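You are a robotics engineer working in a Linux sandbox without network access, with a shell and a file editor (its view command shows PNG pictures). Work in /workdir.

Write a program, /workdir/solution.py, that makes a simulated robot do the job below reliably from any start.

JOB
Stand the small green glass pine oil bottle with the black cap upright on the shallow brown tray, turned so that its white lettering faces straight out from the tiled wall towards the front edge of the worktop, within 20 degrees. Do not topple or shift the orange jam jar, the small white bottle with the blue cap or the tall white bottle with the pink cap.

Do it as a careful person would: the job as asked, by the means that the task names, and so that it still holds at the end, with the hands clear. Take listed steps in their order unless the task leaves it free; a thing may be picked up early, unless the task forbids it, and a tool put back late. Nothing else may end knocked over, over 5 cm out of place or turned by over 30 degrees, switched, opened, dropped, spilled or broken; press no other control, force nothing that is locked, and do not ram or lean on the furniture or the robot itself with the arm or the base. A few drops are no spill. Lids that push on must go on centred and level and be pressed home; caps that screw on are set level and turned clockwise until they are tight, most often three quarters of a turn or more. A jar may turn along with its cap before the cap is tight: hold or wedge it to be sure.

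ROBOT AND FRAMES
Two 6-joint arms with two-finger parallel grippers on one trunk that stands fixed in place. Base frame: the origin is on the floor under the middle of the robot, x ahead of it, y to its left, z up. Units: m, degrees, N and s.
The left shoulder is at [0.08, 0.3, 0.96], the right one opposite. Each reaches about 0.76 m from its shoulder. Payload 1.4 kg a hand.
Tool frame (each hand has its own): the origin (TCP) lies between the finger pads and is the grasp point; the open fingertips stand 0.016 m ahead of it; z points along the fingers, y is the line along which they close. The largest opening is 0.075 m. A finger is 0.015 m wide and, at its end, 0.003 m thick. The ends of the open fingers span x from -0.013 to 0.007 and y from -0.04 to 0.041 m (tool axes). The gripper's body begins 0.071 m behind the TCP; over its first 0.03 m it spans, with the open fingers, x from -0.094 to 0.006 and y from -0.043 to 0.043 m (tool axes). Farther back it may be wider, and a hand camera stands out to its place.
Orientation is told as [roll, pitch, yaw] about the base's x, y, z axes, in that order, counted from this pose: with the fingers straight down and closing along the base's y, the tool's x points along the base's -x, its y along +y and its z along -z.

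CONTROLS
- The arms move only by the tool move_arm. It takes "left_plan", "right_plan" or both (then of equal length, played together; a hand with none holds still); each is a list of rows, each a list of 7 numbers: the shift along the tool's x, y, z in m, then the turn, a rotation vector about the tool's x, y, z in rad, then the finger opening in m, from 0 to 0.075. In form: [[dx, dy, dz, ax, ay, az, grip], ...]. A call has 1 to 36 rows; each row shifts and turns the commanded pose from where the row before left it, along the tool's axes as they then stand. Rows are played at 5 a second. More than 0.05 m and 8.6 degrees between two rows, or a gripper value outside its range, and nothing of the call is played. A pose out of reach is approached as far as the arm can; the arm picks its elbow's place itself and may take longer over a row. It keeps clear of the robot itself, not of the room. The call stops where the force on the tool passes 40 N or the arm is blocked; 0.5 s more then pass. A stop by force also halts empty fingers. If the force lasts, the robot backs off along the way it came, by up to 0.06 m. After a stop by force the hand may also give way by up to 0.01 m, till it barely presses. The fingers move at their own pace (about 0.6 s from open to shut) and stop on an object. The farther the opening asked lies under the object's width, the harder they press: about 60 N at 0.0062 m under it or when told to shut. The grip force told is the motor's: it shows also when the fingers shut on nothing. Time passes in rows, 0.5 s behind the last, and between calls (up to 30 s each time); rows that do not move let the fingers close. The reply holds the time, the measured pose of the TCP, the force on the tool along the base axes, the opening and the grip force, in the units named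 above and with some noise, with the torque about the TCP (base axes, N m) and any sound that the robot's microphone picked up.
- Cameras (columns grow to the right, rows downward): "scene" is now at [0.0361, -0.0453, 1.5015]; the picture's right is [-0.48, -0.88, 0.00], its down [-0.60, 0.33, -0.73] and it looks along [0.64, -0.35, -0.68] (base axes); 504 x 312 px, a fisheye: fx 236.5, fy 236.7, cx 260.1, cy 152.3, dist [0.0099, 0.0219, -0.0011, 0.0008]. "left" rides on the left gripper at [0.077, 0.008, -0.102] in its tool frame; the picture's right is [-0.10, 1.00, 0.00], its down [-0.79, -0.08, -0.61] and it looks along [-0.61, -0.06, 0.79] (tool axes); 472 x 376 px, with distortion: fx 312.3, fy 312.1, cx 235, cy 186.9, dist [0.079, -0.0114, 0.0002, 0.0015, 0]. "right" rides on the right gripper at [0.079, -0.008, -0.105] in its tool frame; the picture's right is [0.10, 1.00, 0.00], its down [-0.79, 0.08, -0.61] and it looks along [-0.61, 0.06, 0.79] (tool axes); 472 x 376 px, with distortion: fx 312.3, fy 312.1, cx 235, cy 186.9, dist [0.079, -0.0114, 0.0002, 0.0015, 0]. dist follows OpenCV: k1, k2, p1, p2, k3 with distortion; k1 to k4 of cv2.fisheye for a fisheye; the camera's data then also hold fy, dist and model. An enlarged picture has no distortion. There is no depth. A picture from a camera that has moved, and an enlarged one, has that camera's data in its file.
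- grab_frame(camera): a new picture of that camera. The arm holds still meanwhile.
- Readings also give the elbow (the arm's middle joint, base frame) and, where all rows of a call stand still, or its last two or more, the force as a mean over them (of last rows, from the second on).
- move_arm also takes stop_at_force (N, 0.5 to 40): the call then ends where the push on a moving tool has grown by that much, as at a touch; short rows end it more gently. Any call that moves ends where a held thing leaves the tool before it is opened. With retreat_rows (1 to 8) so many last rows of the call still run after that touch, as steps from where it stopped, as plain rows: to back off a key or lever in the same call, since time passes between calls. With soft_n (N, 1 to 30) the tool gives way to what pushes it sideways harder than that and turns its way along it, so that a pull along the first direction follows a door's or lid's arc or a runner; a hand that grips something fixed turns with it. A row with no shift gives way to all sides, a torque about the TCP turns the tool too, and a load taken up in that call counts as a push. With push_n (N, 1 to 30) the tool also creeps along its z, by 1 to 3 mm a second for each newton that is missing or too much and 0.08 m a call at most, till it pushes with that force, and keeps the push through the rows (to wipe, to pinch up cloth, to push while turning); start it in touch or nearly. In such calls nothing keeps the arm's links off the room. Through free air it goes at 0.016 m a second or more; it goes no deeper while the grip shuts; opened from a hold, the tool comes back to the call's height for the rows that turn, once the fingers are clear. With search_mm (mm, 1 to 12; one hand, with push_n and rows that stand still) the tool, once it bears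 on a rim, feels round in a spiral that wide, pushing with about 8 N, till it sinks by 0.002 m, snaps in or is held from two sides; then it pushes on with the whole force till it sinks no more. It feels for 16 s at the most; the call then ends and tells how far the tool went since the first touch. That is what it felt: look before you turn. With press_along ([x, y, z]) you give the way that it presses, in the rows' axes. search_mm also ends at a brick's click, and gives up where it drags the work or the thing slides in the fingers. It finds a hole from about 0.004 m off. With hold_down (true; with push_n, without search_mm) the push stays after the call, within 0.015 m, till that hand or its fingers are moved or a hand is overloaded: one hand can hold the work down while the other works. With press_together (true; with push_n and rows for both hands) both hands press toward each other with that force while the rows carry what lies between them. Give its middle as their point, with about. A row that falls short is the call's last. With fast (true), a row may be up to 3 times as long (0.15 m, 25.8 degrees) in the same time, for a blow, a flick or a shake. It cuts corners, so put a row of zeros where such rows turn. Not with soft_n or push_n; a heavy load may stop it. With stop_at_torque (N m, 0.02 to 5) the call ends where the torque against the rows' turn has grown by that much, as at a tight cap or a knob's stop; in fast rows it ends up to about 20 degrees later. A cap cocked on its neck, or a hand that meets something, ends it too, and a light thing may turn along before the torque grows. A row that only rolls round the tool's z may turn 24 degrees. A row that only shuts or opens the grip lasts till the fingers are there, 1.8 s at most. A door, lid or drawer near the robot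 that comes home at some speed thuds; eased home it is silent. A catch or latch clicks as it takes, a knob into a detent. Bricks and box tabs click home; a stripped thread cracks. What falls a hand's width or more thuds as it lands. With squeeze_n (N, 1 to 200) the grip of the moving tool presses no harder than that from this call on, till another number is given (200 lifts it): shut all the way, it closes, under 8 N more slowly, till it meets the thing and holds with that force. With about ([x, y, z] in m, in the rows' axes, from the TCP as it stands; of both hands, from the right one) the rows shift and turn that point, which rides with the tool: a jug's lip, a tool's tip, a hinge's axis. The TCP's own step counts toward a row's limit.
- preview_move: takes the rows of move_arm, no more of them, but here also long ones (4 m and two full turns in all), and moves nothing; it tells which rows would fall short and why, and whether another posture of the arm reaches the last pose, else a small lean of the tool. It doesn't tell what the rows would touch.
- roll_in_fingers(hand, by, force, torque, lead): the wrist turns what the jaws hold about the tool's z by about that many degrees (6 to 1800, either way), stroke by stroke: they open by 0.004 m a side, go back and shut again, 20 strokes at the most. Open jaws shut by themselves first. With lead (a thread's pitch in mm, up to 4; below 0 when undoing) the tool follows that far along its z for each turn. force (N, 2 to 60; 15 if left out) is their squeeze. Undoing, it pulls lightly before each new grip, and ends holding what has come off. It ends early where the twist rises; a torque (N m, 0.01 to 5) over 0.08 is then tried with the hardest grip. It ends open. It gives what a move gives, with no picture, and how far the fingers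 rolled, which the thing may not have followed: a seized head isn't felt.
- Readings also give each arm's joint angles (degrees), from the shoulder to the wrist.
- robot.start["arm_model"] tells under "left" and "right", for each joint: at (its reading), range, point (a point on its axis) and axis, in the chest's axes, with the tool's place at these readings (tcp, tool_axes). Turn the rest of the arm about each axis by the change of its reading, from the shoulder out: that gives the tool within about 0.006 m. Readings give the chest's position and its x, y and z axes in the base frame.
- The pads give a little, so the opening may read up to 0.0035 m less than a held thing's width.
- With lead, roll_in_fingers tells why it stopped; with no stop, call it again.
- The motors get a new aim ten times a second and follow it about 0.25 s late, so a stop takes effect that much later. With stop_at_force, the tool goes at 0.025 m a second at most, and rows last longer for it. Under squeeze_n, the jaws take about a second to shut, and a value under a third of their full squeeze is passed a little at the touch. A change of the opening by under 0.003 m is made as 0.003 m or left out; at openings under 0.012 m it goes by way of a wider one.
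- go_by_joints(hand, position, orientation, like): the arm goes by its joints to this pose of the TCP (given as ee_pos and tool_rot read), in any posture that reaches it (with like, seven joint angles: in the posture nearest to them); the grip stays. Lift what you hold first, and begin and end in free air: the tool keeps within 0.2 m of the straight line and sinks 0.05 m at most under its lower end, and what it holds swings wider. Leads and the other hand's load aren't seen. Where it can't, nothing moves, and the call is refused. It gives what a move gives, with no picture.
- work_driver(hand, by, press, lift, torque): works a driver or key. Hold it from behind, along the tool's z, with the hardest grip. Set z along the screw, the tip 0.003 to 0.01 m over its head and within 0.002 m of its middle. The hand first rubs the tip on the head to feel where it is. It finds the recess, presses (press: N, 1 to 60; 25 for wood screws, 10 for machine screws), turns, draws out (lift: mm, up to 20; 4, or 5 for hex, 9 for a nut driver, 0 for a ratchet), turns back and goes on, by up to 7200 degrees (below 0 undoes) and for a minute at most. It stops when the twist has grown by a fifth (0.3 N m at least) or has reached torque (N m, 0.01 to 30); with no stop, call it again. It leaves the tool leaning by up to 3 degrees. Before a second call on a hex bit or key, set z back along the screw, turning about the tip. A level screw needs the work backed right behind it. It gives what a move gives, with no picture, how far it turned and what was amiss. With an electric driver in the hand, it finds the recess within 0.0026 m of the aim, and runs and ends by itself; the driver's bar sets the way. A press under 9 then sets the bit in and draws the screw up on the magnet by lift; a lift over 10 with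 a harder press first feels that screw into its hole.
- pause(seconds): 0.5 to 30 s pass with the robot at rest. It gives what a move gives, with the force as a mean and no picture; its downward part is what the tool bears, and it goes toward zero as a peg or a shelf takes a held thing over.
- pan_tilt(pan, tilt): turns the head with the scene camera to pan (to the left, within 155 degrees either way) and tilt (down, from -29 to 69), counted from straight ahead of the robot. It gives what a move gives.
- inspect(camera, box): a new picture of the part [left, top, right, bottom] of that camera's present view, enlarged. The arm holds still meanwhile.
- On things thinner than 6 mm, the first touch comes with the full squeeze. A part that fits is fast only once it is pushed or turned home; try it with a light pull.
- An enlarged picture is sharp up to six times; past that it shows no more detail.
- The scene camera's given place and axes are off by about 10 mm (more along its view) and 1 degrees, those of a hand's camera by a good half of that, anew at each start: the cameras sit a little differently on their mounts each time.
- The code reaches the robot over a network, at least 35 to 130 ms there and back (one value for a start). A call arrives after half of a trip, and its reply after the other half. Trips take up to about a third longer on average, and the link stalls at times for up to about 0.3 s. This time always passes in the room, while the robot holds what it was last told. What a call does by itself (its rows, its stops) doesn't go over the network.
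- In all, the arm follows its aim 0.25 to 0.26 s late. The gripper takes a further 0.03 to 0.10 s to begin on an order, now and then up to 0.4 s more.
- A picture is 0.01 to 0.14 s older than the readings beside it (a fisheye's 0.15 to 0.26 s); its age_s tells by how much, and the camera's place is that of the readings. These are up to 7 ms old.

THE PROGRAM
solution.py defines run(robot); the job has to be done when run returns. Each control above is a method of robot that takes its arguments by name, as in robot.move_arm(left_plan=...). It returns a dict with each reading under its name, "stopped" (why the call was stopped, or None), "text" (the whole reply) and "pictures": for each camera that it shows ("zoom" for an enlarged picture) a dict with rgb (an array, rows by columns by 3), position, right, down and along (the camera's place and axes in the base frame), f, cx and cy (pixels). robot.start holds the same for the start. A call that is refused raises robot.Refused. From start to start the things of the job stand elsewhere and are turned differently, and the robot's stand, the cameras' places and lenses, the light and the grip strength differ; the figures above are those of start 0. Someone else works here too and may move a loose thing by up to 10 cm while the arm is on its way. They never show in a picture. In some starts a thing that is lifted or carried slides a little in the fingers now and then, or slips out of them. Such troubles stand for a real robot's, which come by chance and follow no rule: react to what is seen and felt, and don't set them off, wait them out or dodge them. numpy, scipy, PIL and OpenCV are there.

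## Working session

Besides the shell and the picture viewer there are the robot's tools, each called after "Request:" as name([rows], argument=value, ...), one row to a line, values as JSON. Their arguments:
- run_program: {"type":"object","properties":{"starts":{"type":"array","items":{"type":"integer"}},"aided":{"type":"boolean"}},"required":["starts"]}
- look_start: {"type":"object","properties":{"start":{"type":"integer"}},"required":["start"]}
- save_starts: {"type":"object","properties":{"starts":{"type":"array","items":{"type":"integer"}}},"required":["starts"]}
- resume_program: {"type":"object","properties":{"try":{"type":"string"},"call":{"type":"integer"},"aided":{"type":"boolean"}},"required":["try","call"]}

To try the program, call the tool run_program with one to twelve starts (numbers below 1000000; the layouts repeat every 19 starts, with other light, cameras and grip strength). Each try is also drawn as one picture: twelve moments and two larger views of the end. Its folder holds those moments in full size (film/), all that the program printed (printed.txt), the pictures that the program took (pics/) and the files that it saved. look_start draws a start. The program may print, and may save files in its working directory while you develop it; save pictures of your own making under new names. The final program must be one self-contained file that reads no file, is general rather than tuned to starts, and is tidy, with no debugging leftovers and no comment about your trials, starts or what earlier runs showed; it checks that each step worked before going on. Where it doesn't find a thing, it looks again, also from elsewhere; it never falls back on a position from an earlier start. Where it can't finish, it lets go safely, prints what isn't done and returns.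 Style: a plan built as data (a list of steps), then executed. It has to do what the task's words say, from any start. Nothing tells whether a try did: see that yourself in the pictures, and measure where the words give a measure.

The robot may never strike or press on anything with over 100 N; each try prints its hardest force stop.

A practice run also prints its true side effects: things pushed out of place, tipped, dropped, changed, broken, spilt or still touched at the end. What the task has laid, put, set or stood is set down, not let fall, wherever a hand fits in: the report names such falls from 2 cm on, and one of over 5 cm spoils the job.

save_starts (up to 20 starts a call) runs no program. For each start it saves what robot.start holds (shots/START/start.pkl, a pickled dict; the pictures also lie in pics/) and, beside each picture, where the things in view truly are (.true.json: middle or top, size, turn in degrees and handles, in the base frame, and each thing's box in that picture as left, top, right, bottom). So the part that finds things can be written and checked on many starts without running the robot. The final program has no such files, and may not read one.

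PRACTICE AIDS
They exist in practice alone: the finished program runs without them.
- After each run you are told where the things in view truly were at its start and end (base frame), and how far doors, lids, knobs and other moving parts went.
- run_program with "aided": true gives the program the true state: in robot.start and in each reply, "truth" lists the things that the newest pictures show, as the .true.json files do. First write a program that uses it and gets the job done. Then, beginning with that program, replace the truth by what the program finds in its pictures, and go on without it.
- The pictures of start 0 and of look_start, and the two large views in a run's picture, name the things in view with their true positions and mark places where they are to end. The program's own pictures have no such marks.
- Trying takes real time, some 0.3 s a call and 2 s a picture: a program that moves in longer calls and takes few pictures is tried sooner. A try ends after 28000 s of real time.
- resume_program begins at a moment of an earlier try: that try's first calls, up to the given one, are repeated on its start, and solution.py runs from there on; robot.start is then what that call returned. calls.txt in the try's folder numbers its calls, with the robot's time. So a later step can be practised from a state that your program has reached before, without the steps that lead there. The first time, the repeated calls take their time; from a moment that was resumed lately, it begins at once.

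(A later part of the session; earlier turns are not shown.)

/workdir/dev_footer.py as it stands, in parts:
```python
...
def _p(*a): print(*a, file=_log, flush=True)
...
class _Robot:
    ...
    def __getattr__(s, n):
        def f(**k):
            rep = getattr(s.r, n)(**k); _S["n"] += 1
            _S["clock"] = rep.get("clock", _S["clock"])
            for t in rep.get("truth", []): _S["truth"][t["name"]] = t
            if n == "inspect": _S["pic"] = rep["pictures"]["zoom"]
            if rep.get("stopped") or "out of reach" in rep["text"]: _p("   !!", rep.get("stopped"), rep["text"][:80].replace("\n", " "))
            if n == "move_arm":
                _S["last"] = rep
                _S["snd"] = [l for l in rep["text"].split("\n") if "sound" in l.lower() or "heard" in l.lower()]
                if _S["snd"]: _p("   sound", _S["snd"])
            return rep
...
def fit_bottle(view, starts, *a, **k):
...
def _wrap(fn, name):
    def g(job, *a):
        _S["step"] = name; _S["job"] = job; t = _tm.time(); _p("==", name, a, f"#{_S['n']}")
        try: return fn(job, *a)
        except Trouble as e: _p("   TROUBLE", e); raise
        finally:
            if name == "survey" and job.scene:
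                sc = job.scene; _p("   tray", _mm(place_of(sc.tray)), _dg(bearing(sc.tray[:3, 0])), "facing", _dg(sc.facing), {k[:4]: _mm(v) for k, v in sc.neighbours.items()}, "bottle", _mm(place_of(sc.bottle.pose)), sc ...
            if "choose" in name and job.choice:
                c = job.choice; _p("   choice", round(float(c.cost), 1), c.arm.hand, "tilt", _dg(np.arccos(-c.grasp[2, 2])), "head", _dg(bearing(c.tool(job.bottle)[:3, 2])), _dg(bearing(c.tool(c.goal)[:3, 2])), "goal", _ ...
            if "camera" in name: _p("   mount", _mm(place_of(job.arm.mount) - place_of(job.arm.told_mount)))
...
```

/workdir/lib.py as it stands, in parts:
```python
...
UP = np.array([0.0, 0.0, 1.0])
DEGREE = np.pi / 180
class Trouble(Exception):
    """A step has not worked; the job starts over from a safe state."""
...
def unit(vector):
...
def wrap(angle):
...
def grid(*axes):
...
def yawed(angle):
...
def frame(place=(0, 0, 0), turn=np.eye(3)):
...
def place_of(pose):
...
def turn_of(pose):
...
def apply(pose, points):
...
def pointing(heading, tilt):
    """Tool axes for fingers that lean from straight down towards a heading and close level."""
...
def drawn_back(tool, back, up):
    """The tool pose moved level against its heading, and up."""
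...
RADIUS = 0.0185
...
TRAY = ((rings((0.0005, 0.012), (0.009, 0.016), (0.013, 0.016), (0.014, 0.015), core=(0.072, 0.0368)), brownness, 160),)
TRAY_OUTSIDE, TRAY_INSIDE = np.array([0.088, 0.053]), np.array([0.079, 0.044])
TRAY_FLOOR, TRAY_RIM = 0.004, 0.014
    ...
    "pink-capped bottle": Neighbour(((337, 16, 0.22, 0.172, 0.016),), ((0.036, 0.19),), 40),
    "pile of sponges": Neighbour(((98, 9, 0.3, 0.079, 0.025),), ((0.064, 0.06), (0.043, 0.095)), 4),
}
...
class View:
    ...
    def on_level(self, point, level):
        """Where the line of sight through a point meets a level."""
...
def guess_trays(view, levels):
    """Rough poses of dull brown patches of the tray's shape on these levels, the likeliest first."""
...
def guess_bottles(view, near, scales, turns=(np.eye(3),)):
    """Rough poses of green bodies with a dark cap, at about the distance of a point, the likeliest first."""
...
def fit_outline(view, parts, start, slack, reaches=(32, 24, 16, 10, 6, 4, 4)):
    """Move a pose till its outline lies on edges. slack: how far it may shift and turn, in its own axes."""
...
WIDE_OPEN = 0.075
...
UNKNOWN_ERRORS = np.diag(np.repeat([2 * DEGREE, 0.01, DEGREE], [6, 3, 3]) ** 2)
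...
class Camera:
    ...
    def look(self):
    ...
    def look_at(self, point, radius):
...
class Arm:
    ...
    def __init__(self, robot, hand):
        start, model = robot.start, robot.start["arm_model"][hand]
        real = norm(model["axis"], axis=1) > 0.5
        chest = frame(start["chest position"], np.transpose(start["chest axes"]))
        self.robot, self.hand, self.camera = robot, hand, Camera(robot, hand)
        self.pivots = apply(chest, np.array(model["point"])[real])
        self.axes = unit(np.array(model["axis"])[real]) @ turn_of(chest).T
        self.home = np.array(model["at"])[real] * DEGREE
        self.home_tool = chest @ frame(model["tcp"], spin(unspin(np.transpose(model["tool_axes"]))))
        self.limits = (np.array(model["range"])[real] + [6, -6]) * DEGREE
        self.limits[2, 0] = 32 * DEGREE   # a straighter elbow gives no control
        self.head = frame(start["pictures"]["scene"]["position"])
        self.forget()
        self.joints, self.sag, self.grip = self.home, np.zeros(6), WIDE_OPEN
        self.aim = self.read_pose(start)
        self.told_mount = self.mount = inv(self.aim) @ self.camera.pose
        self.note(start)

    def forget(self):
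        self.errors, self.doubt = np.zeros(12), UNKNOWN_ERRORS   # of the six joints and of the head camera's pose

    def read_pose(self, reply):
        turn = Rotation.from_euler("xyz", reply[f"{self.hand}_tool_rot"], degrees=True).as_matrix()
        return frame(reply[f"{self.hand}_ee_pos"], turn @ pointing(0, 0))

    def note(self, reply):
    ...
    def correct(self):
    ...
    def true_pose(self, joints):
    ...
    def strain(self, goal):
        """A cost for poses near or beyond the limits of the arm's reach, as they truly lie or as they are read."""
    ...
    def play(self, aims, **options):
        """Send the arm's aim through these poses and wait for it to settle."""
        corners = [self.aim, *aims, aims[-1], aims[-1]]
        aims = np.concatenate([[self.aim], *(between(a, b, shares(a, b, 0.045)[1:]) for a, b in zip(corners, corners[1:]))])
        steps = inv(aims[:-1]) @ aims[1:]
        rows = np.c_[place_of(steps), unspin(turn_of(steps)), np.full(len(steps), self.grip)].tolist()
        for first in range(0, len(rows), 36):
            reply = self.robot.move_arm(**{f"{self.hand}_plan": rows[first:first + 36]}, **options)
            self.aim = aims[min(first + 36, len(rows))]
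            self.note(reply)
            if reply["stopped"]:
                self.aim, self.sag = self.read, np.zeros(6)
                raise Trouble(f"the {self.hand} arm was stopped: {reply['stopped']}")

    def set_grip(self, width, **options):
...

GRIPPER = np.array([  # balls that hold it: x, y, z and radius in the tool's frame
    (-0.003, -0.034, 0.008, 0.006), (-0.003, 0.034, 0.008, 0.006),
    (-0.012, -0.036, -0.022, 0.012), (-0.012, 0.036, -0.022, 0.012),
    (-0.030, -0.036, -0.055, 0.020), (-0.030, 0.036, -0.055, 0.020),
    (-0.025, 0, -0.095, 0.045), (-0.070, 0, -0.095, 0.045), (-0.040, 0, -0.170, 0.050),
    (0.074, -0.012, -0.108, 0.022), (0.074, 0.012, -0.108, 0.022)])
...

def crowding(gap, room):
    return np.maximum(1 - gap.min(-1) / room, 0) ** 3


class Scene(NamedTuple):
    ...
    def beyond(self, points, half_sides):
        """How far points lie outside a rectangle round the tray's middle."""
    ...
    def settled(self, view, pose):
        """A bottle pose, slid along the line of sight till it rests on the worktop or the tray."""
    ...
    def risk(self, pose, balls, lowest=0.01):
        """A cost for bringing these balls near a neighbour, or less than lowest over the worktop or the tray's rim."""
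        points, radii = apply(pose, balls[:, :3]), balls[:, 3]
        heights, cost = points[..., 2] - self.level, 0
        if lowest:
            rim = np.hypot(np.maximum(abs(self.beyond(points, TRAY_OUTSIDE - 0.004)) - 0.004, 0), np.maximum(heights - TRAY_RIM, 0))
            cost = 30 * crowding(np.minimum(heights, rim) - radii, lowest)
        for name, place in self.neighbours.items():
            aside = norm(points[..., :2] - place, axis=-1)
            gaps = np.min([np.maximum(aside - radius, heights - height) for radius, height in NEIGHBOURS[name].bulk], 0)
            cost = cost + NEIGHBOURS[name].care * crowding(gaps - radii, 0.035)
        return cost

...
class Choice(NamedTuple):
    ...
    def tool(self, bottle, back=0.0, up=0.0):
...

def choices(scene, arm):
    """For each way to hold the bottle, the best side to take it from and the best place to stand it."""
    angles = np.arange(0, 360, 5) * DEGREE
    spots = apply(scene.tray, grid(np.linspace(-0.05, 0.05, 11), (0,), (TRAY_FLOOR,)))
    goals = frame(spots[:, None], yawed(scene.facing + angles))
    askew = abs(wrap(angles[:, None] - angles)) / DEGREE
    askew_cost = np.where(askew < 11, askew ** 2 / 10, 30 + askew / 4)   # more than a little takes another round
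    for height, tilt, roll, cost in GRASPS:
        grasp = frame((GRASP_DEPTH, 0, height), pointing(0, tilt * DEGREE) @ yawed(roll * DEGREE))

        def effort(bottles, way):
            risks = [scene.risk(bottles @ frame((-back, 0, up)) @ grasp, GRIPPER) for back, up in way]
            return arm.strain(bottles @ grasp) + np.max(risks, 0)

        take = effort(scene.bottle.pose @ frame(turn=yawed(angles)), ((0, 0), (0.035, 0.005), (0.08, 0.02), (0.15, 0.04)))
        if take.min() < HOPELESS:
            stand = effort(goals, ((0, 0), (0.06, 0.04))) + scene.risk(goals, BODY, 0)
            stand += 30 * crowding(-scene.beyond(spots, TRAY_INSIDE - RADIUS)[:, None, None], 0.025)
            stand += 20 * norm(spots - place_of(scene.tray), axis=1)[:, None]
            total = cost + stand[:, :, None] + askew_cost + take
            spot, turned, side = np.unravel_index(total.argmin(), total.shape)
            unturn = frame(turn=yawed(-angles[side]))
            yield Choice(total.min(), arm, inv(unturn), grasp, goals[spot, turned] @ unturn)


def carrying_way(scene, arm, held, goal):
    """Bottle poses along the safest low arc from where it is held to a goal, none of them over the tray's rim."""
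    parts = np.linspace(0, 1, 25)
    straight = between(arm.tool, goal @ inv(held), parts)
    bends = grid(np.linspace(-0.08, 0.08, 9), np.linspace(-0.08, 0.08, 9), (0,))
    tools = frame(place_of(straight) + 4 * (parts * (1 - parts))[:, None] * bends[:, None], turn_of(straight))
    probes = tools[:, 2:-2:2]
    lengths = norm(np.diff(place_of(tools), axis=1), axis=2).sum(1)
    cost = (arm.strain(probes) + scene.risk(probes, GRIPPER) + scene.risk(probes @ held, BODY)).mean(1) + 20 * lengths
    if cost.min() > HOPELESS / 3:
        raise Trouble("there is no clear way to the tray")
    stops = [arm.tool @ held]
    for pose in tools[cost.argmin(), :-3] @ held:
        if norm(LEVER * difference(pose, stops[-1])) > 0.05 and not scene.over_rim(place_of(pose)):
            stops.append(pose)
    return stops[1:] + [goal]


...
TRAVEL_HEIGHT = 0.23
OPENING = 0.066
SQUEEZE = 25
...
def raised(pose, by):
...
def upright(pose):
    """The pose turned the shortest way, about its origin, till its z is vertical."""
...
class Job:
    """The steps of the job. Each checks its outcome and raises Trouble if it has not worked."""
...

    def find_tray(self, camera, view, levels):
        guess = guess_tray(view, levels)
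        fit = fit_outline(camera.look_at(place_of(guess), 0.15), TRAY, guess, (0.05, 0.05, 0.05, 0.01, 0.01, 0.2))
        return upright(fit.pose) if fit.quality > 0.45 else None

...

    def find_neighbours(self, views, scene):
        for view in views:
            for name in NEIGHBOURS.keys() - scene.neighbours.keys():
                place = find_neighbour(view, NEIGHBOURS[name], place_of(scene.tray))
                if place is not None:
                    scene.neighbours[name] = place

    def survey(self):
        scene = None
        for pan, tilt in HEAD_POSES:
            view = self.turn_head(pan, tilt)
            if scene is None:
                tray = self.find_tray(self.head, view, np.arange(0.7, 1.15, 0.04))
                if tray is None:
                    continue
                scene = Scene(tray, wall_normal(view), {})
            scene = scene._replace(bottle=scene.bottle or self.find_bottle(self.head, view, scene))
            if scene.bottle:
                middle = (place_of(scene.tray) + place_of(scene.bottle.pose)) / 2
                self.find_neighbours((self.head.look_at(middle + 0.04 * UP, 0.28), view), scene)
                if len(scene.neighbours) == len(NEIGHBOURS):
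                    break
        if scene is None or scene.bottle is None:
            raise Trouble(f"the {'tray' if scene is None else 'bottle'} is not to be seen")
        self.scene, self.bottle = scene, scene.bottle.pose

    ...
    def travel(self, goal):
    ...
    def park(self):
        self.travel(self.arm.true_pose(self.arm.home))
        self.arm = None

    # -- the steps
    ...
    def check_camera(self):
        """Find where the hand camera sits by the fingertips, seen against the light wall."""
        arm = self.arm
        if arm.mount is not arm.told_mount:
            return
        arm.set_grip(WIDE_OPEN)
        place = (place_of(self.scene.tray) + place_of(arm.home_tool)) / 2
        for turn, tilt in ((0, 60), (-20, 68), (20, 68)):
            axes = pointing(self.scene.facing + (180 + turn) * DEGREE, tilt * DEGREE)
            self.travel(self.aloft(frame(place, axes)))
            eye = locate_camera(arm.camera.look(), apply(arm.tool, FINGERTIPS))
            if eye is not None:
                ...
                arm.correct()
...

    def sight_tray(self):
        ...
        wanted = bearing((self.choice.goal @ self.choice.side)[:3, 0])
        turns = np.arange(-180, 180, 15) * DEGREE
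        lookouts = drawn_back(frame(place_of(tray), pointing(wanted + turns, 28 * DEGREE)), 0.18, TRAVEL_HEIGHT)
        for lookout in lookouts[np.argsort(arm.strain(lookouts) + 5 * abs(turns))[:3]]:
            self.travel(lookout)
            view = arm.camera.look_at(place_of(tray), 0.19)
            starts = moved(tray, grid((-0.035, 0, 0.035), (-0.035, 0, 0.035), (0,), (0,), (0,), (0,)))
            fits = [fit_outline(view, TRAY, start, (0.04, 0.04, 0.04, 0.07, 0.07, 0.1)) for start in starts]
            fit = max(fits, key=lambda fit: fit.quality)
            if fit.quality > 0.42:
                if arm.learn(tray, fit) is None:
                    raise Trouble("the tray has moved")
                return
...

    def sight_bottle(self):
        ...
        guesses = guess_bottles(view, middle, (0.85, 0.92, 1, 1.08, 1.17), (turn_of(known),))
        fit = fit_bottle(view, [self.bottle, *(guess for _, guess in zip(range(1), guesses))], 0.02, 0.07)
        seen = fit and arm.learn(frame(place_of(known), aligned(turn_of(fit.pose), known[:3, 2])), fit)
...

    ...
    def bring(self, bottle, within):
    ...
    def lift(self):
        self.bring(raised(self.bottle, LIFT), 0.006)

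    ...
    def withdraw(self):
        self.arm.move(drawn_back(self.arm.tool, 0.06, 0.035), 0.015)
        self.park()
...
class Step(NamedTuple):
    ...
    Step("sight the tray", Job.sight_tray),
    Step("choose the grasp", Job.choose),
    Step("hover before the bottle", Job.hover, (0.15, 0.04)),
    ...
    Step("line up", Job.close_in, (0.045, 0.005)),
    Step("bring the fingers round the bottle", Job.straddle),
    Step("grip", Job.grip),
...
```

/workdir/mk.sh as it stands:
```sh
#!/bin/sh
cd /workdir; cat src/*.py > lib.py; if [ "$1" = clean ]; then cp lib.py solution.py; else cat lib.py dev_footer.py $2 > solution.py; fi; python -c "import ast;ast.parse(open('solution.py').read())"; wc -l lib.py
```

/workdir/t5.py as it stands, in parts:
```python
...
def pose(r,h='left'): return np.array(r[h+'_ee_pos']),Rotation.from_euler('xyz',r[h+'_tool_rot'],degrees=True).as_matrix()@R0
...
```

```bash
cd /workdir && cat > ed.py <<'E'
def sub(path, a, b):
    s=open(path).read(); assert s.count(a)==1, (path, a, s.count(a)); open(path,'w').write(s.replace(a,b))
def between(path, a, b, new):
    s=open(path).read(); assert s.count(a)==1, (path, a, s.count(a)); i=s.index(a); j=s.index(b,i+1) if b else len(s); open(path,'w').write(s[:i]+new+s[j:])
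A,B,C,D,E,F=['src/'+n+'.py' for n in 'a_geometry b_things c_vision d_robot e_planner f_job'.split()]
E
python - <<'X'
from ed import *
sub(D,'''            if reply["stopped"]:
                self.aim, self.sag = self.read, np.zeros(6)
                raise Trouble(f"the {self.hand} arm was stopped: {reply['stopped']}")
''','''            if reply["stopped"] or "out of reach" in reply["text"]:
                self.aim, self.sag = self.read, np.zeros(6)
                raise Trouble(f"the {self.hand} arm was stopped: {reply['stopped'] or 'out of reach'}")
''')
sub(B,"((0.064, 0.06), (0.043, 0.095)), 4)","((0.064, 0.06), (0.043, 0.095)), 12)")
between(E,"GRIPPER = np","def crowding",'''GRIPPER = np.array([  # balls that hold it at its working opening: x, y, z and radius in the tool's frame
    (-0.003, -0.030, 0.008, 0.006), (-0.003, 0.030, 0.008, 0.006),
    (-0.012, -0.031, -0.022, 0.011), (-0.012, 0.031, -0.022, 0.011),
    (-0.030, -0.028, -0.055, 0.019), (-0.030, 0.028, -0.055, 0.019),
    (-0.025, 0, -0.095, 0.045), (-0.070, 0, -0.095, 0.045), (-0.040, 0, -0.170, 0.050),
    (0.074, -0.014, -0.108, 0.019), (0.074, 0.014, -0.108, 0.019)])
BODY = np.array([(0, 0, 0.0185, RADIUS), (0, 0, 0.05, RADIUS), (0, 0, 0.082, 0.011)])
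GRASPS = (  # height on the bottle, tilt of the fingers and roll of the wrist in degrees, cost
    (0.036, 45, 0, 1), (0.036, 50, 0, 0), (0.037, 55, 0, 0), (0.041, 58, 0, 2), (0.046, 61, 0, 5))
GRASP_DEPTH = 0.003
APPROACH = ((0.15, 0.04), (0.085, 0.02), (0.045, 0.005), (0, 0))   # back from the grasp, and up
RETREAT = (0.06, 0.035)
TRUNK_RADIUS = 0.2
LIFT = 0.034
HOPELESS = 150


''')
sub(E,'''        """A cost for bringing these balls near a neighbour, or less than lowest over the worktop or the tray's rim."""
        points, radii = apply(pose, balls[:, :3]), balls[:, 3]
        heights, cost = points[..., 2] - self.level, 0
''','''        """A cost for bringing these balls near the trunk, a neighbour, or less than lowest over the worktop or the rim."""
        points, radii = apply(pose, balls[:, :3]), balls[:, 3]
        heights, cost = points[..., 2] - self.level, 40 * crowding(norm(points[..., :2], axis=-1) - TRUNK_RADIUS - radii, 0.03)
''')
sub(E,"cost = 30 * crowding(np.minimum","cost = cost + 30 * crowding(np.minimum")
sub(E,"crowding(gaps - radii, 0.035)","crowding(gaps - radii, 0.032)")
between(E,"def choices(","def carrying_way",'''def effort(scene, arm, bottles, grasp, way):
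    """A cost for having the hand on bottles in these poses, and for the way to or from them."""
    risks = [scene.risk(bottles @ frame((-back, 0, up)) @ grasp, GRIPPER) for back, up in way]
    return arm.strain(bottles @ grasp) + np.max(risks, 0)


def best_goals(scene, arm, grasp, sides):
    """For a grasp from each of these sides of the bottle: the least cost of standing it on the tray, and its pose there."""
    angles = np.arange(0, 360, 5) * DEGREE
    spots = apply(scene.tray, grid(np.linspace(-0.05, 0.05, 11), (0,), (TRAY_FLOOR,)))
    stands = frame(spots[:, None], yawed(scene.facing + angles))
    cost = effort(scene, arm, stands, grasp, ((0, 0), RETREAT)) + scene.risk(stands, BODY, 0)
    cost += 30 * crowding(-scene.beyond(spots, TRAY_INSIDE - RADIUS)[:, None, None], 0.025)
    cost += 20 * norm(spots - place_of(scene.tray), axis=1)[:, None]
    askew = abs(wrap(angles - sides[:, None])) / DEGREE
    total = cost + np.where(askew < 11, askew ** 2 / 10, 30 + askew / 4)[:, None]   # more than a little takes another round
    total = total.reshape(len(sides), -1)
    return total.min(1), stands.reshape(-1, 4, 4)[total.argmin(1)] @ frame(turn=yawed(-sides))


def choices(scene, arm):
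    """For each way to hold the bottle, the best side to take it from and the best place to stand it."""
    angles = np.arange(0, 360, 5) * DEGREE
    sides = frame(turn=yawed(angles))
    for height, tilt, roll, cost in GRASPS:
        grasp = frame((GRASP_DEPTH, 0, height), pointing(0, tilt * DEGREE) @ yawed(roll * DEGREE))
        take = cost + effort(scene, arm, scene.bottle.pose @ sides, grasp, APPROACH)
        if take.min() < HOPELESS:
            stand, goals = best_goals(scene, arm, grasp, angles)
            best = (take + stand).argmin()
            yield Choice(take[best] + stand[best], arm, sides[best], grasp, goals[best])


''')
sub(F,"OPENING = 0.066","OPENING = 0.058")
between(F,"    def find_tray(","    def find_neighbours",'''    def fit_tray(self, guess):
        fit = fit_outline(self.head.look_at(place_of(guess), 0.15), TRAY, guess, (0.05, 0.05, 0.05, 0.01, 0.01, 0.2))
        return upright(fit.pose) if fit.quality > 0.47 else None

    def find_tray(self, view):
        levels = [self.scene.level] if self.scene else np.arange(0.7, 1.15, 0.04)
        return next((tray for tray in map(self.fit_tray, guess_trays(view, levels)[:3]) if tray is not None), None)

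    def find_bottle(self, camera, view, scene):
        for guess in guess_bottles(view, place_of(scene.tray), np.geomspace(0.7, 1.6, 7))[:4]:
            middle = view.on_level(apply(guess, 0.03 * UP)[0], scene.level + 0.03)
            close = camera.look_at(middle + 0.01 * UP, 0.1)
            fit = fit_bottle(close, guess_bottles(close, middle, (0.92, 1, 1.08))[:1], 0.05, 0.02)
            if fit and abs(fit.pose[2, 3] - scene.level) < 0.05:
                return fit._replace(pose=scene.settled(close, upright(fit.pose)))
        return None

''')
sub(F,"self.find_tray(self.head, view, np.arange(0.7, 1.15, 0.04))","self.find_tray(view)")
sub(F,'''        self.travel(self.arm.true_pose(self.arm.home))
        self.arm = None
''','''        self.arm.forget()
        self.arm.correct()
        self.travel(self.arm.home_tool)
        self.arm = None
''')
between(F,"        turns = np.arange(-180, 180, 15)","            if fit.quality > 0.42",'''        turns = np.arange(-180, 180, 15) * DEGREE
        lookouts = drawn_back(frame(place_of(tray), pointing(wanted + turns, 32 * DEGREE)), 0.22, 0.17)
        for lookout in lookouts[np.argsort(arm.strain(lookouts) + self.scene.risk(lookouts, GRIPPER) + 5 * abs(turns))[:3]]:
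            self.travel(lookout)
            view = arm.camera.look()
            guesses = [view.eye + norm(place_of(tray) - view.eye) * unit(place_of(guess) - view.eye)
                       for guess in guess_trays(view, [self.scene.level])[:2]]
            starts = frame(np.array([place_of(tray), *guesses]), turn_of(tray))
            fits = [fit_outline(view, TRAY, start, (0.04, 0.04, 0.04, 0.07, 0.07, 0.1)) for start in starts]
            fit = max(fits, key=lambda fit: fit.quality)
''')
sub(F,"*(guess for _, guess in zip(range(1), guesses))]","*guesses[:1]]")
sub(F,"self.bring(raised(self.bottle, LIFT), 0.006)","self.bring(self.choice.tool(self.bottle, 0.02, LIFT) @ inv(self.choice.tool(np.eye(4))), 0.006)")
sub(F,"drawn_back(self.arm.tool, 0.06, 0.035)","drawn_back(self.arm.tool, *RETREAT)")
between(F,'''    Step("choose the grasp"''','''    Step("bring the fingers''','''    Step("choose the side", Job.choose),
    Step("hover before the bottle", Job.hover, APPROACH[0]),
    Step("choose the grasp", Job.choose),
    Step("close in", Job.close_in, APPROACH[1]),
    Step("line up", Job.close_in, APPROACH[2]),
''')
X
python - <<'X'
from ed import *
sub('dev_footer.py','''if rep.get("stopped") or "out of reach" in rep["text"]: _p("   !!", rep.get("stopped"), rep["text"][:80].replace("\\n", " "))''','''if rep.get("stopped") or "out of reach" in rep["text"]: _p("   !!", rep.get("stopped"), [l for l in rep["text"].split("\\n") if "out of reach" in l])''')
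sub('dev_footer.py','''        try: return fn(job, *a)
''','''        try:
            if name in ("choose the grasp", "lower") or name.startswith("carry"):
                job.head.look_at(place_of(job.scene.tray) if name[:2] != "ch" else place_of(job.bottle), 0.15)
            return fn(job, *a)
''')
X
./mk.sh && python t10.py
```

```text
1051 lib.py
left 120.3 [ 45. -10. -60.] [ 0.52  -0.02   0.918] [14. 59. 32. 43. 93.  3.]
left 25.6 [ 50.  -5. -55.] [ 0.52  -0.03   0.918] [15. 55. 43. 33. 98.  7.]
left 10.0 [ 55.  10. -40.] [ 0.52  -0.02   0.918] [ 18.  53.  49.  27. 113.  17.]
left 10.2 [ 58.  15. -35.] [ 0.52  -0.02   0.918] [ 19.  52.  51.  24. 119.  20.]
left 12.9 [ 61.  20. -30.] [ 0.52  -0.01   0.918] [ 21.  52.  51.  23. 125.  23.]
1.16
0.17
[(0.642, 0.111, 0.948, -136), (0.61, 0.078, 0.948, -143), (0.533, -0.003, 0.948, -165), (0.52, -0.02, 0.948, 180)] 0.2281332015991211
left 120.3 [ 45. -10. -60.] [ 0.52  -0.02   0.918] [14. 59. 32. 43. 93.  3.]
left 25.6 [ 50.  -5. -55.] [ 0.52  -0.03   0.918] [15. 55. 43. 33. 98.  7.]
left 15.9 [ 55.   5. -45.] [ 0.52  -0.02   0.918] [ 17.  51.  52.  24. 108.  13.]
left 18.0 [ 58.   5. -45.] [ 0.52  -0.02   0.918] [ 18.  48.  59.  17. 109.  12.]
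left 18.7 [ 61.  -5. -55.] [ 0.52  -0.03   0.918] [16. 44. 67.  8. 99.  5.]
1.23
0.18
[(0.631, 0.133, 0.948, -138), (0.591, 0.111, 0.948, -147), (0.522, 0.01, 0.948, -174), (0.52, -0.02, 0.948, 180)] 0.21965837478637695
left 120.3 [ 45. -10. -60.] [ 0.52  -0.02   0.918] [14. 59. 32. 43. 93.  3.]
left 25.6 [ 50.  -5. -55.] [ 0.52  -0.03   0.918] [15. 55. 43. 33. 98.  7.]
left 10.4 [ 55.  10. -40.] [ 0.52  -0.02   0.918] [ 18.  53.  49.  27. 113.  17.]
left 11.7 [ 58.  10. -40.] [ 0.52  -0.02   0.918] [ 19.  50.  55.  20. 114.  16.]
left 14.4 [ 61.  10. -40.] [ 0.52  -0.02   0.918] [ 19.  48.  61.  14. 115.  15.]
1.21
0.18
[(0.634, 0.138, 0.948, -136), (0.584, 0.117, 0.948, -145), (0.547, 0.092, 0.948, -153), (0.514, 0.01, 0.948, -174), (0.52, -0.02, 0.948, 180)] 0.2201688289642334
[ 0. -7. 86. 82. 90. -0.] [ 0.007  0.    -0.054  0.    -0.339 -0.002]
[ 16.  44.  32.  41. 103.   8.] [-0.02   0.006 -0.016 -0.024 -0.153 -0.022]
```

```bash
cd /workdir && python - <<'X'
from ed import *
sub(F,'''        self.arm.forget()
        self.arm.correct()
        self.travel(self.arm.home_tool)
        self.arm = None
''','''        arm = self.arm
        self.travel(arm.true_pose(arm.home))
        arm.forget()
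        self.arm = None
''')
between(D,"        self.forget()\n","    def read_pose",'''        self.joints, self.sag, self.grip = self.home, np.zeros(6), WIDE_OPEN
        self.aim = self.read = self.read_pose(start)
        self.told_mount = self.mount = inv(self.aim) @ self.camera.pose
        self.forget()
        self.note(start)

    def forget(self):
        self.errors, self.doubt = np.zeros(12), UNKNOWN_ERRORS   # of the six joints and of the head camera's pose
        self.correct()

''')
X
./mk.sh && sed -n '/^class Arm/,/def chain/p' lib.py && cat > rep.py <<'E'
import sys,glob,re,os
for d in sorted(glob.glob(f'runs/{sys.argv[1]}_start*'),key=lambda d:int(d.split('start')[1])):
    if not os.path.exists(d+'/log.txt'): print(d,'no log'); continue
    L=open(d+'/log.txt').read().split('\n'); o=[]
    for l in L:
        if 'choice' in l: ch=l.split()
        if '== close in' in l: o.append(f"t{ch[4]} h{ch[6]} e{ch[-2]} c{ch[1]}")
        if 'held tcp' in l: o.append('z'+re.search(r'tcp \[.*?, .*?, (.*?)\]',l)[1])
        if 'TROUBLE' in l or '!!' in l or 'Traceback' in l or 'sound' in l: o.append('\n     '+l.strip()[:130])
    tilts=[int(x) for x in re.findall(r'tilt (\d+)\b(?!\.)',' '.join(l for l in L if ' mv ' in l))]
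    print(d[5:],*o,'maxtilt',max(tilts,default=None),[l for l in L if l.startswith('END')])
E
```

```text
1052 lib.py
class Arm:
    """An arm with soft joints. Poses in and out are true ones, as the head camera sees them."""

    def __init__(self, robot, hand):
        start, model = robot.start, robot.start["arm_model"][hand]
        real = norm(model["axis"], axis=1) > 0.5
        chest = frame(start["chest position"], np.transpose(start["chest axes"]))
        self.robot, self.hand, self.camera = robot, hand, Camera(robot, hand)
        self.pivots = apply(chest, np.array(model["point"])[real])
        self.axes = unit(np.array(model["axis"])[real]) @ turn_of(chest).T
        self.home = np.array(model["at"])[real] * DEGREE
        self.home_tool = chest @ frame(model["tcp"], spin(unspin(np.transpose(model["tool_axes"]))))
        self.limits = (np.array(model["range"])[real] + [6, -6]) * DEGREE
        self.limits[2, 0] = 32 * DEGREE   # a straighter elbow gives no control
        self.head = frame(start["pictures"]["scene"]["position"])
        self.joints, self.sag, self.grip = self.home, np.zeros(6), WIDE_OPEN
        self.aim = self.read = self.read_pose(start)
        self.told_mount = self.mount = inv(self.aim) @ self.camera.pose
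        self.forget()
        self.note(start)

    def forget(self):
        self.errors, self.doubt = np.zeros(12), UNKNOWN_ERRORS   # of the six joints and of the head camera's pose
        self.correct()

    def read_pose(self, reply):
        turn = Rotation.from_euler("xyz", reply[f"{self.hand}_tool_rot"], degrees=True).as_matrix()
        return frame(reply[f"{self.hand}_ee_pos"], turn @ pointing(0, 0))

    def note(self, reply):
        self.read, self.width = self.read_pose(reply), reply[f"{self.hand}_width"]
        self.joints = self.joints_for(self.read, self.joints, (-np.pi, np.pi))
        self.correct()

    def correct(self):
        self.drift = moved(self.head, self.errors[6:]) @ inv(self.head)
        self.tool = self.true_pose(self.joints)
        self.camera.pose = self.read @ self.told_mount
        self.camera.correction = self.tool @ self.mount @ inv(self.camera.pose)

    def chain(self, joints):
```

Request:
run_program(starts=[11,19,20,21,22,23,27,28], aided=true)

```text
start 11: the program ran to its end; ended at 340 s after 192 calls; force stops 0; side effects: sponge yellow was pushed out of place; dishcloth was pushed out of place; picture: runs/015_start11/film.png
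truly, at the start (base frame, m): pine oil bottle middle [0.68, 0.15, 0.959], turned -40.0 degrees; finds tray middle [0.52, -0.04, 0.921], turned -90.0 degrees; ink remover bottle middle [0.54, -0.1, 0.968], turned -90.0 degrees; preserve jar middle [0.701, -0.093, 0.966], turned -60.0 degrees; silk wash bottle middle [0.584, -0.261, 1.005], turned 165.0 degrees; scouring sponge middle [0.628, 0.249, 0.987]; sponge middle [0.625, 0.24, 0.928]; dish cloth middle [0.641, 0.249, 0.953], its own corners [[0.64, 0.297, 0.946], [0.634, 0.291, 0.947], [0.569, 0.276, 0.941], [0.585, 0.281, 0.95]], 38% lying open; room light switch middle [0.245, -0.79, 1.174], turned to 10.0 degrees (shut -10.0, open 10.0); lid middle [0.68, 0.15, 0.997], turned -40.0 degrees; second filling valve middle [0.408, -0.672, 1.368], turned to -0.0 degrees (shut 0.0, open 90.0); tap spout middle [0.731, 0.436, 1.105], turned to -37.0 degrees (shut -37.0, open 20.0)
truly, at the end (base frame, m): pine oil bottle middle [0.679, 0.153, 0.959], turned -43.0 degrees; finds tray middle [0.52, -0.04, 0.921], turned -90.0 degrees; ink remover bottle middle [0.54, -0.1, 0.968], turned -90.0 degrees; preserve jar middle [0.701, -0.093, 0.966], turned -60.0 degrees; silk wash bottle middle [0.584, -0.261, 1.005], turned 165.0 degrees; scouring sponge middle [0.494, 0.27, 0.989]; sponge middle [0.502, 0.276, 0.928]; dish cloth middle [0.517, 0.269, 0.952], its own corners [[0.556, 0.298, 0.946], [0.546, 0.299, 0.947], [0.493, 0.343, 0.939], [0.502, 0.332, 0.95]], 37% lying open; lid middle [0.679, 0.153, 0.997], turned -43.0 degrees; second filling valve middle [0.408, -0.672, 1.368], turned to -0.0 degrees (shut 0.0, open 90.0); tap spout middle [0.731, 0.436, 1.105], turned to -37.0 degrees (shut -37.0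, open 20.0)
truly, parts that move: room light switch turns from -10 (shut) to 10 (open) degrees: 10 at the start, 10 to 10 on the way, 10 at the end; second filling valve turns from 0 (shut) to 90 (open) degrees: -0 at the start, -0 to -0 on the way, -0 at the end; tap spout turns from -37 (shut) to 20 (open) degrees: -37 at the start, -37 to -37 on the way, -37 at the end; cold tap turns from 0 (shut) to 90 (open) degrees: 0 at the start, 0 to 0 on the way, 0 at the end; hot tap turns from 0 (shut) to 90 (open) degrees: -0 at the start, -0 to -0 on the way, -0 at the end
Could not bring the fingers round the bottle: the fingers don't get round the bottle.
Could not bring the fingers round the bottle: the left hand stays 0.012 m from where it is sent.
Could not bring the fingers round the bottle: the left hand stays 0.023 m from where it is sent.
Could not bring the fingers round the bottle: the left hand stays 0.013 m from where it is sent.
Could not bring the fingers round the bottle: the left hand stays 0.022 m from where it is sent.
Could not bring the fingers round the bottle: the left hand stays 0.028 m from where it is sent.
Not done: the bottle is not on the tray; the bottle is not facing out from the wall.

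start 19: the program ran to its end; ended at 86 s after 55 calls; force stops 0; side effects: none; picture: runs/015_start19/film.png
truly, at the start (base frame, m): pine oil bottle middle [0.68, 0.15, 0.959], turned -40.0 degrees; finds tray middle [0.52, -0.04, 0.921], turned -90.0 degrees; ink remover bottle middle [0.54, -0.1, 0.968], turned -90.0 degrees; preserve jar middle [0.69, -0.08, 0.966], turned 12.0 degrees; silk wash bottle middle [0.551, -0.32, 1.005], turned 79.0 degrees; scouring sponge middle [0.628, 0.249, 0.987]; sponge middle [0.625, 0.24, 0.928]; dish cloth middle [0.641, 0.249, 0.953], its own corners [[0.64, 0.297, 0.946], [0.634, 0.291, 0.947], [0.569, 0.276, 0.941], [0.585, 0.281, 0.95]], 38% lying open; room light switch middle [0.245, -0.79, 1.174], turned to 10.0 degrees (shut -10.0, open 10.0); lid middle [0.68, 0.15, 0.997], turned -40.0 degrees; second filling valve middle [0.408, -0.672, 1.368], turned to -0.0 degrees (shut 0.0, open 90.0)
truly, at the end (base frame, m): pine oil bottle middle [0.524, -0.022, 0.963], turned -91.0 degrees; finds tray middle [0.52, -0.04, 0.921], turned -90.0 degrees; ink remover bottle middle [0.54, -0.1, 0.968], turned -90.0 degrees; preserve jar middle [0.69, -0.08, 0.966], turned 12.0 degrees; silk wash bottle middle [0.551, -0.32, 1.005], turned 79.0 degrees; scouring sponge middle [0.628, 0.249, 0.987]; sponge middle [0.625, 0.24, 0.928]; dish cloth middle [0.641, 0.249, 0.953], its own corners [[0.64, 0.297, 0.946], [0.634, 0.291, 0.947], [0.569, 0.276, 0.941], [0.585, 0.281, 0.95]], 38% lying open; room light switch middle [0.245, -0.79, 1.174], turned to 10.0 degrees (shut -10.0, open 10.0); lid middle [0.524, -0.022, 1.001], turned -91.0 degrees; second filling valve middle [0.408, -0.672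, 1.368], turned to -0.0 degrees (shut 0.0, open 90.0)
truly, parts that move: room light switch turns from -10 (shut) to 10 (open) degrees: 10 at the start, 10 to 10 on the way, 10 at the end; second filling valve turns from 0 (shut) to 90 (open) degrees: -0 at the start, -0 to -0 on the way, -0 at the end; tap spout turns from -37 (shut) to 20 (open) degrees: -37 at the start, -37 to -37 on the way, -37 at the end; cold tap turns from 0 (shut) to 90 (open) degrees: 0 at the start, 0 to 0 on the way, 0 at the end; hot tap turns from 0 (shut) to 90 (open) degrees: -0 at the start, -0 to -0 on the way, -0 at the end
Done: the bottle stands on the tray with its lettering facing out from the wall.

start 20: the program ran to its end; ended at 97 s after 64 calls; force stops 0; side effects: none; picture: runs/015_start20/film.png
truly, at the start (base frame, m): pine oil bottle middle [0.68, 0.15, 0.959], turned -40.0 degrees; finds tray middle [0.52, -0.04, 0.921], turned -90.0 degrees; ink remover bottle middle [0.54, -0.1, 0.968], turned -90.0 degrees; preserve jar middle [0.672, -0.003, 0.966], turned -45.0 degrees; silk wash bottle middle [0.577, -0.256, 1.005], turned 31.0 degrees; scouring sponge middle [0.628, 0.249, 0.987]; sponge middle [0.625, 0.24, 0.928]; dish cloth middle [0.641, 0.249, 0.953], its own corners [[0.64, 0.297, 0.946], [0.634, 0.291, 0.947], [0.569, 0.276, 0.941], [0.585, 0.281, 0.95]], 38% lying open; room light switch middle [0.245, -0.79, 1.174], turned to 10.0 degrees (shut -10.0, open 10.0); lid middle [0.68, 0.15, 0.997], turned -40.0 degrees; second filling valve middle [0.408, -0.672, 1.368], turned to -0.0 degrees (shut 0.0, open 90.0)
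truly, at the end (base frame, m): pine oil bottle middle [0.518, -0.007, 0.963], turned -92.0 degrees; finds tray middle [0.52, -0.04, 0.921], turned -90.0 degrees; ink remover bottle middle [0.54, -0.1, 0.968], turned -90.0 degrees; preserve jar middle [0.672, -0.003, 0.966], turned -45.0 degrees; silk wash bottle middle [0.577, -0.256, 1.005], turned 31.0 degrees; scouring sponge middle [0.628, 0.249, 0.987]; sponge middle [0.625, 0.24, 0.928]; dish cloth middle [0.641, 0.249, 0.953], its own corners [[0.64, 0.297, 0.946], [0.634, 0.291, 0.947], [0.569, 0.276, 0.941], [0.585, 0.281, 0.95]], 38% lying open; room light switch middle [0.245, -0.79, 1.174], turned to 10.0 degrees (shut -10.0, open 10.0); lid middle [0.518, -0.007, 1.001], turned -92.0 degrees; second filling valve middle [0.408, -0.672, 1.368], turned to -0.0 degrees (shut 0.0, open 90.0)
truly, parts that move: room light switch turns from -10 (shut) to 10 (open) degrees: 10 at the start, 10 to 10 on the way, 10 at the end; second filling valve turns from 0 (shut) to 90 (open) degrees: -0 at the start, -0 to -0 on the way, -0 at the end; tap spout turns from -37 (shut) to 20 (open) degrees: -37 at the start, -37 to -37 on the way, -37 at the end; cold tap turns from 0 (shut) to 90 (open) degrees: 0 at the start, 0 to 0 on the way, 0 at the end; hot tap turns from 0 (shut) to 90 (open) degrees: -0 at the start, -0 to -0 on the way, -0 at the end
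Done: the bottle stands on the tray with its lettering facing out from the wall.

start 21: the program ran to its end; ended at 95 s after 61 calls; force stops 0; side effects: none; picture: runs/015_start21/film.png
truly, at the start (base frame, m): pine oil bottle middle [0.68, 0.15, 0.959], turned -40.0 degrees; finds tray middle [0.52, -0.04, 0.921], turned -90.0 degrees; ink remover bottle middle [0.54, -0.1, 0.968], turned -90.0 degrees; preserve jar middle [0.684, -0.023, 0.966], turned -1.0 degrees; silk wash bottle middle [0.583, -0.219, 1.005], turned -102.0 degrees; scouring sponge middle [0.628, 0.249, 0.987]; sponge middle [0.625, 0.24, 0.928]; dish cloth middle [0.641, 0.249, 0.953], its own corners [[0.64, 0.297, 0.946], [0.634, 0.291, 0.947], [0.569, 0.276, 0.941], [0.585, 0.281, 0.95]], 38% lying open; room light switch middle [0.245, -0.79, 1.174], turned to 10.0 degrees (shut -10.0, open 10.0); lid middle [0.68, 0.15, 0.997], turned -40.0 degrees; second filling valve middle [0.408, -0.672, 1.368], turned to -0.0 degrees (shut 0.0, open 90.0)
truly, at the end (base frame, m): pine oil bottle middle [0.524, -0.008, 0.963], turned -89.0 degrees; finds tray middle [0.52, -0.04, 0.921], turned -90.0 degrees; ink remover bottle middle [0.54, -0.1, 0.968], turned -90.0 degrees; preserve jar middle [0.684, -0.023, 0.966], turned -1.0 degrees; silk wash bottle middle [0.583, -0.219, 1.005], turned -102.0 degrees; scouring sponge middle [0.628, 0.249, 0.987]; sponge middle [0.625, 0.24, 0.928]; dish cloth middle [0.641, 0.249, 0.953], its own corners [[0.64, 0.297, 0.946], [0.634, 0.291, 0.947], [0.569, 0.276, 0.941], [0.585, 0.281, 0.95]], 38% lying open; room light switch middle [0.245, -0.79, 1.174], turned to 10.0 degrees (shut -10.0, open 10.0); lid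 middle [0.524, -0.008, 1.001], turned -89.0 degrees; second filling valve middle [0.408, -0.672, 1.368], turned to -0.0 degrees (shut 0.0, open 90.0)
truly, parts that move: room light switch turns from -10 (shut) to 10 (open) degrees: 10 at the start, 10 to 10 on the way, 10 at the end; second filling valve turns from 0 (shut) to 90 (open) degrees: -0 at the start, -0 to -0 on the way, -0 at the end; tap spout turns from -37 (shut) to 20 (open) degrees: -37 at the start, -37 to -37 on the way, -37 at the end; cold tap turns from 0 (shut) to 90 (open) degrees: 0 at the start, 0 to 0 on the way, 0 at the end; hot tap turns from 0 (shut) to 90 (open) degrees: -0 at the start, -0 to -0 on the way, -0 at the end
Done: the bottle stands on the tray with its lettering facing out from the wall.

start 22: the program ran to its end; ended at 88 s after 57 calls; force stops 0; side effects: none; picture: runs/015_start22/film.png
truly, at the start (base frame, m): pine oil bottle middle [0.68, 0.15, 0.959], turned -40.0 degrees; finds tray middle [0.52, -0.04, 0.921], turned -90.0 degrees; ink remover bottle middle [0.54, -0.1, 0.968], turned -90.0 degrees; preserve jar middle [0.682, -0.048, 0.966], turned 117.0 degrees; silk wash bottle middle [0.571, -0.24, 1.005], turned 38.0 degrees; scouring sponge middle [0.628, 0.249, 0.987]; sponge middle [0.625, 0.24, 0.928]; dish cloth middle [0.641, 0.249, 0.953], its own corners [[0.64, 0.297, 0.946], [0.634, 0.291, 0.947], [0.569, 0.276, 0.941], [0.585, 0.281, 0.95]], 38% lying open; room light switch middle [0.245, -0.79, 1.174], turned to 10.0 degrees (shut -10.0, open 10.0); lid middle [0.68, 0.15, 0.997], turned -40.0 degrees; second filling valve middle [0.408, -0.672, 1.368], turned to -0.0 degrees (shut 0.0, open 90.0)
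truly, at the end (base frame, m): pine oil bottle middle [0.522, -0.019, 0.963], turned -90.0 degrees; finds tray middle [0.52, -0.04, 0.921], turned -90.0 degrees; ink remover bottle middle [0.54, -0.1, 0.968], turned -90.0 degrees; preserve jar middle [0.682, -0.048, 0.966], turned 117.0 degrees; silk wash bottle middle [0.571, -0.24, 1.005], turned 38.0 degrees; scouring sponge middle [0.628, 0.249, 0.987]; sponge middle [0.625, 0.24, 0.928]; dish cloth middle [0.641, 0.249, 0.953], its own corners [[0.64, 0.297, 0.946], [0.634, 0.291, 0.947], [0.569, 0.276, 0.941], [0.585, 0.281, 0.95]], 38% lying open; room light switch middle [0.245, -0.79, 1.174], turned to 10.0 degrees (shut -10.0, open 10.0); lid middle [0.522, -0.019, 1.001], turned -90.0 degrees; second filling valve middle [0.408, -0.672, 1.368], turned to -0.0 degrees (shut 0.0, open 90.0)
truly, parts that move: room light switch turns from -10 (shut) to 10 (open) degrees: 10 at the start, 10 to 10 on the way, 10 at the end; second filling valve turns from 0 (shut) to 90 (open) degrees: -0 at the start, -0 to -0 on the way, -0 at the end; tap spout turns from -37 (shut) to 20 (open) degrees: -37 at the start, -37 to -37 on the way, -37 at the end; cold tap turns from 0 (shut) to 90 (open) degrees: 0 at the start, 0 to 0 on the way, 0 at the end; hot tap turns from 0 (shut) to 90 (open) degrees: -0 at the start, -0 to -0 on the way, -0 at the end
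Done: the bottle stands on the tray with its lettering facing out from the wall.

start 23: the program ran to its end; ended at 149 s after 93 calls; force stops 0; side effects: none; picture: runs/015_start23/film.png
truly, at the start (base frame, m): pine oil bottle middle [0.68, 0.15, 0.959], turned -40.0 degrees; finds tray middle [0.52, -0.04, 0.921], turned -90.0 degrees; ink remover bottle middle [0.54, -0.1, 0.968], turned -90.0 degrees; preserve jar middle [0.636, -0.069, 0.966], turned 139.0 degrees; silk wash bottle middle [0.561, -0.288, 1.005], turned 146.0 degrees; scouring sponge middle [0.628, 0.249, 0.987]; sponge middle [0.625, 0.24, 0.928]; dish cloth middle [0.641, 0.249, 0.953], its own corners [[0.64, 0.297, 0.946], [0.634, 0.291, 0.947], [0.569, 0.276, 0.941], [0.585, 0.281, 0.95]], 38% lying open; lid middle [0.68, 0.15, 0.997], turned -40.0 degrees
truly, at the end (base frame, m): pine oil bottle middle [0.526, -0.029, 0.963], turned -89.0 degrees; finds tray middle [0.52, -0.04, 0.921], turned -90.0 degrees; ink remover bottle middle [0.54, -0.1, 0.968], turned -90.0 degrees; preserve jar middle [0.636, -0.069, 0.966], turned 139.0 degrees; silk wash bottle middle [0.561, -0.288, 1.005], turned 146.0 degrees; scouring sponge middle [0.628, 0.249, 0.987]; sponge middle [0.625, 0.24, 0.928]; dish cloth middle [0.641, 0.249, 0.953], its own corners [[0.64, 0.297, 0.946], [0.634, 0.291, 0.947], [0.569, 0.276, 0.941], [0.585, 0.281, 0.95]], 38% lying open; lid middle [0.526, -0.029, 1.001], turned -89.0 degrees; second filling valve middle [0.408, -0.672, 1.368], turned to -0.0 degrees (shut 0.0, open 90.0)
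truly, parts that move: tap spout turns from -37 (shut) to 20 (open) degrees: -37 at the start, -37 to -37 on the way, -37 at the end; cold tap turns from 0 (shut) to 90 (open) degrees: 0 at the start, 0 to 0 on the way, 0 at the end; hot tap turns from 0 (shut) to 90 (open) degrees: -0 at the start, -0 to -0 on the way, -0 at the end; room light switch turns from -10 (shut) to 10 (open) degrees: 10 at the start, 10 to 10 on the way, 10 at the end; second filling valve turns from 0 (shut) to 90 (open) degrees: -0 at the start, -0 to -0 on the way, -0 at the end
Could not carry the bottle over the tray and turn it: the left arm was stopped: stopped in row 7 (left hand): the held thing left the tool; the commanded pose is now the measured one.
Done: the bottle stands on the tray with its lettering facing out from the wall.

start 27: the program ran to its end; ended at 99 s after 65 calls; force stops 0; side effects: none; picture: runs/015_start27/film.png
truly, at the start (base frame, m): pine oil bottle middle [0.68, 0.15, 0.959], turned -40.0 degrees; finds tray middle [0.52, -0.04, 0.921], turned -90.0 degrees; ink remover bottle middle [0.54, -0.1, 0.968], turned -90.0 degrees; preserve jar middle [0.669, 0.041, 0.966], turned -1.0 degrees; silk wash bottle middle [0.558, -0.221, 1.005], turned 172.0 degrees; scouring sponge middle [0.628, 0.249, 0.987]; sponge middle [0.625, 0.24, 0.928]; dish cloth middle [0.641, 0.249, 0.953], its own corners [[0.64, 0.297, 0.946], [0.634, 0.291, 0.947], [0.569, 0.276, 0.941], [0.585, 0.281, 0.95]], 38% lying open; room light switch middle [0.245, -0.79, 1.174], turned to 10.0 degrees (shut -10.0, open 10.0); lid middle [0.68, 0.15, 0.997], turned -40.0 degrees; second filling valve middle [0.408, -0.672, 1.368], turned to -0.0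 degrees (shut 0.0, open 90.0)
truly, at the end (base frame, m): pine oil bottle middle [0.525, -0.018, 0.963], turned -87.0 degrees; finds tray middle [0.52, -0.04, 0.921], turned -90.0 degrees; ink remover bottle middle [0.54, -0.1, 0.968], turned -90.0 degrees; preserve jar middle [0.669, 0.041, 0.966], turned -1.0 degrees; silk wash bottle middle [0.558, -0.221, 1.005], turned 172.0 degrees; scouring sponge middle [0.628, 0.249, 0.988]; sponge middle [0.625, 0.24, 0.928]; dish cloth middle [0.641, 0.249, 0.953], its own corners [[0.64, 0.297, 0.946], [0.634, 0.291, 0.947], [0.569, 0.276, 0.941], [0.585, 0.281, 0.95]], 38% lying open; room light switch middle [0.245, -0.79, 1.174], turned to 10.0 degrees (shut -10.0, open 10.0); lid middle [0.525, -0.018, 1.001], turned -87.0 degrees; second filling valve middle [0.408, -0.672, 1.368], turned to -0.0 degrees (shut 0.0, open 90.0)
truly, parts that move: room light switch turns from -10 (shut) to 10 (open) degrees: 10 at the start, 10 to 10 on the way, 10 at the end; second filling valve turns from 0 (shut) to 90 (open) degrees: -0 at the start, -0 to -0 on the way, -0 at the end; tap spout turns from -37 (shut) to 20 (open) degrees: -37 at the start, -37 to -37 on the way, -37 at the end; cold tap turns from 0 (shut) to 90 (open) degrees: 0 at the start, 0 to 0 on the way, 0 at the end; hot tap turns from 0 (shut) to 90 (open) degrees: -0 at the start, -0 to -0 on the way, -0 at the end
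Done: the bottle stands on the tray with its lettering facing out from the wall.

start 28: the program ran to its end; ended at 90 s after 56 calls; force stops 0; side effects: none; picture: runs/015_start28/film.png
truly, at the start (base frame, m): pine oil bottle middle [0.68, 0.15, 0.959], turned -40.0 degrees; finds tray middle [0.52, -0.04, 0.921], turned -90.0 degrees; ink remover bottle middle [0.54, -0.1, 0.968], turned -90.0 degrees; preserve jar middle [0.697, 0.045, 0.966], turned 91.0 degrees; silk wash bottle middle [0.551, -0.312, 1.005], turned -139.0 degrees; scouring sponge middle [0.628, 0.249, 0.987]; sponge middle [0.625, 0.24, 0.928]; dish cloth middle [0.641, 0.249, 0.953], its own corners [[0.64, 0.297, 0.946], [0.634, 0.291, 0.947], [0.569, 0.276, 0.941], [0.585, 0.281, 0.95]], 38% lying open; room light switch middle [0.245, -0.79, 1.174], turned to 10.0 degrees (shut -10.0, open 10.0); lid middle [0.68, 0.15, 0.997], turned -40.0 degrees; second filling valve middle [0.408, -0.672, 1.368], turned to -0.0 degrees (shut 0.0, open 90.0)
truly, at the end (base frame, m): pine oil bottle middle [0.528, -0.017, 0.963], turned -97.0 degrees; finds tray middle [0.52, -0.04, 0.921], turned -90.0 degrees; ink remover bottle middle [0.54, -0.1, 0.968], turned -90.0 degrees; preserve jar middle [0.697, 0.045, 0.966], turned 91.0 degrees; silk wash bottle middle [0.551, -0.312, 1.005], turned -139.0 degrees; scouring sponge middle [0.628, 0.249, 0.987]; sponge middle [0.625, 0.24, 0.928]; dish cloth middle [0.641, 0.249, 0.953], its own corners [[0.64, 0.297, 0.946], [0.634, 0.291, 0.947], [0.569, 0.276, 0.941], [0.585, 0.281, 0.95]], 38% lying open; room light switch middle [0.245, -0.79, 1.174], turned to 10.0 degrees (shut -10.0, open 10.0); lid middle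 [0.528, -0.017, 1.001], turned -97.0 degrees; second filling valve middle [0.408, -0.672, 1.368], turned to -0.0 degrees (shut 0.0, open 90.0)
truly, parts that move: room light switch turns from -10 (shut) to 10 (open) degrees: 10 at the start, 10 to 10 on the way, 10 at the end; second filling valve turns from 0 (shut) to 90 (open) degrees: -0 at the start, -0 to -0 on the way, -0 at the end; tap spout turns from -37 (shut) to 20 (open) degrees: -37 at the start, -37 to -37 on the way, -37 at the end; cold tap turns from 0 (shut) to 90 (open) degrees: 0 at the start, 0 to 0 on the way, 0 at the end; hot tap turns from 0 (shut) to 90 (open) degrees: -0 at the start, -0 to -0 on the way, -0 at the end
Done: the bottle stands on the tray with its lettering facing out from the wall.
```

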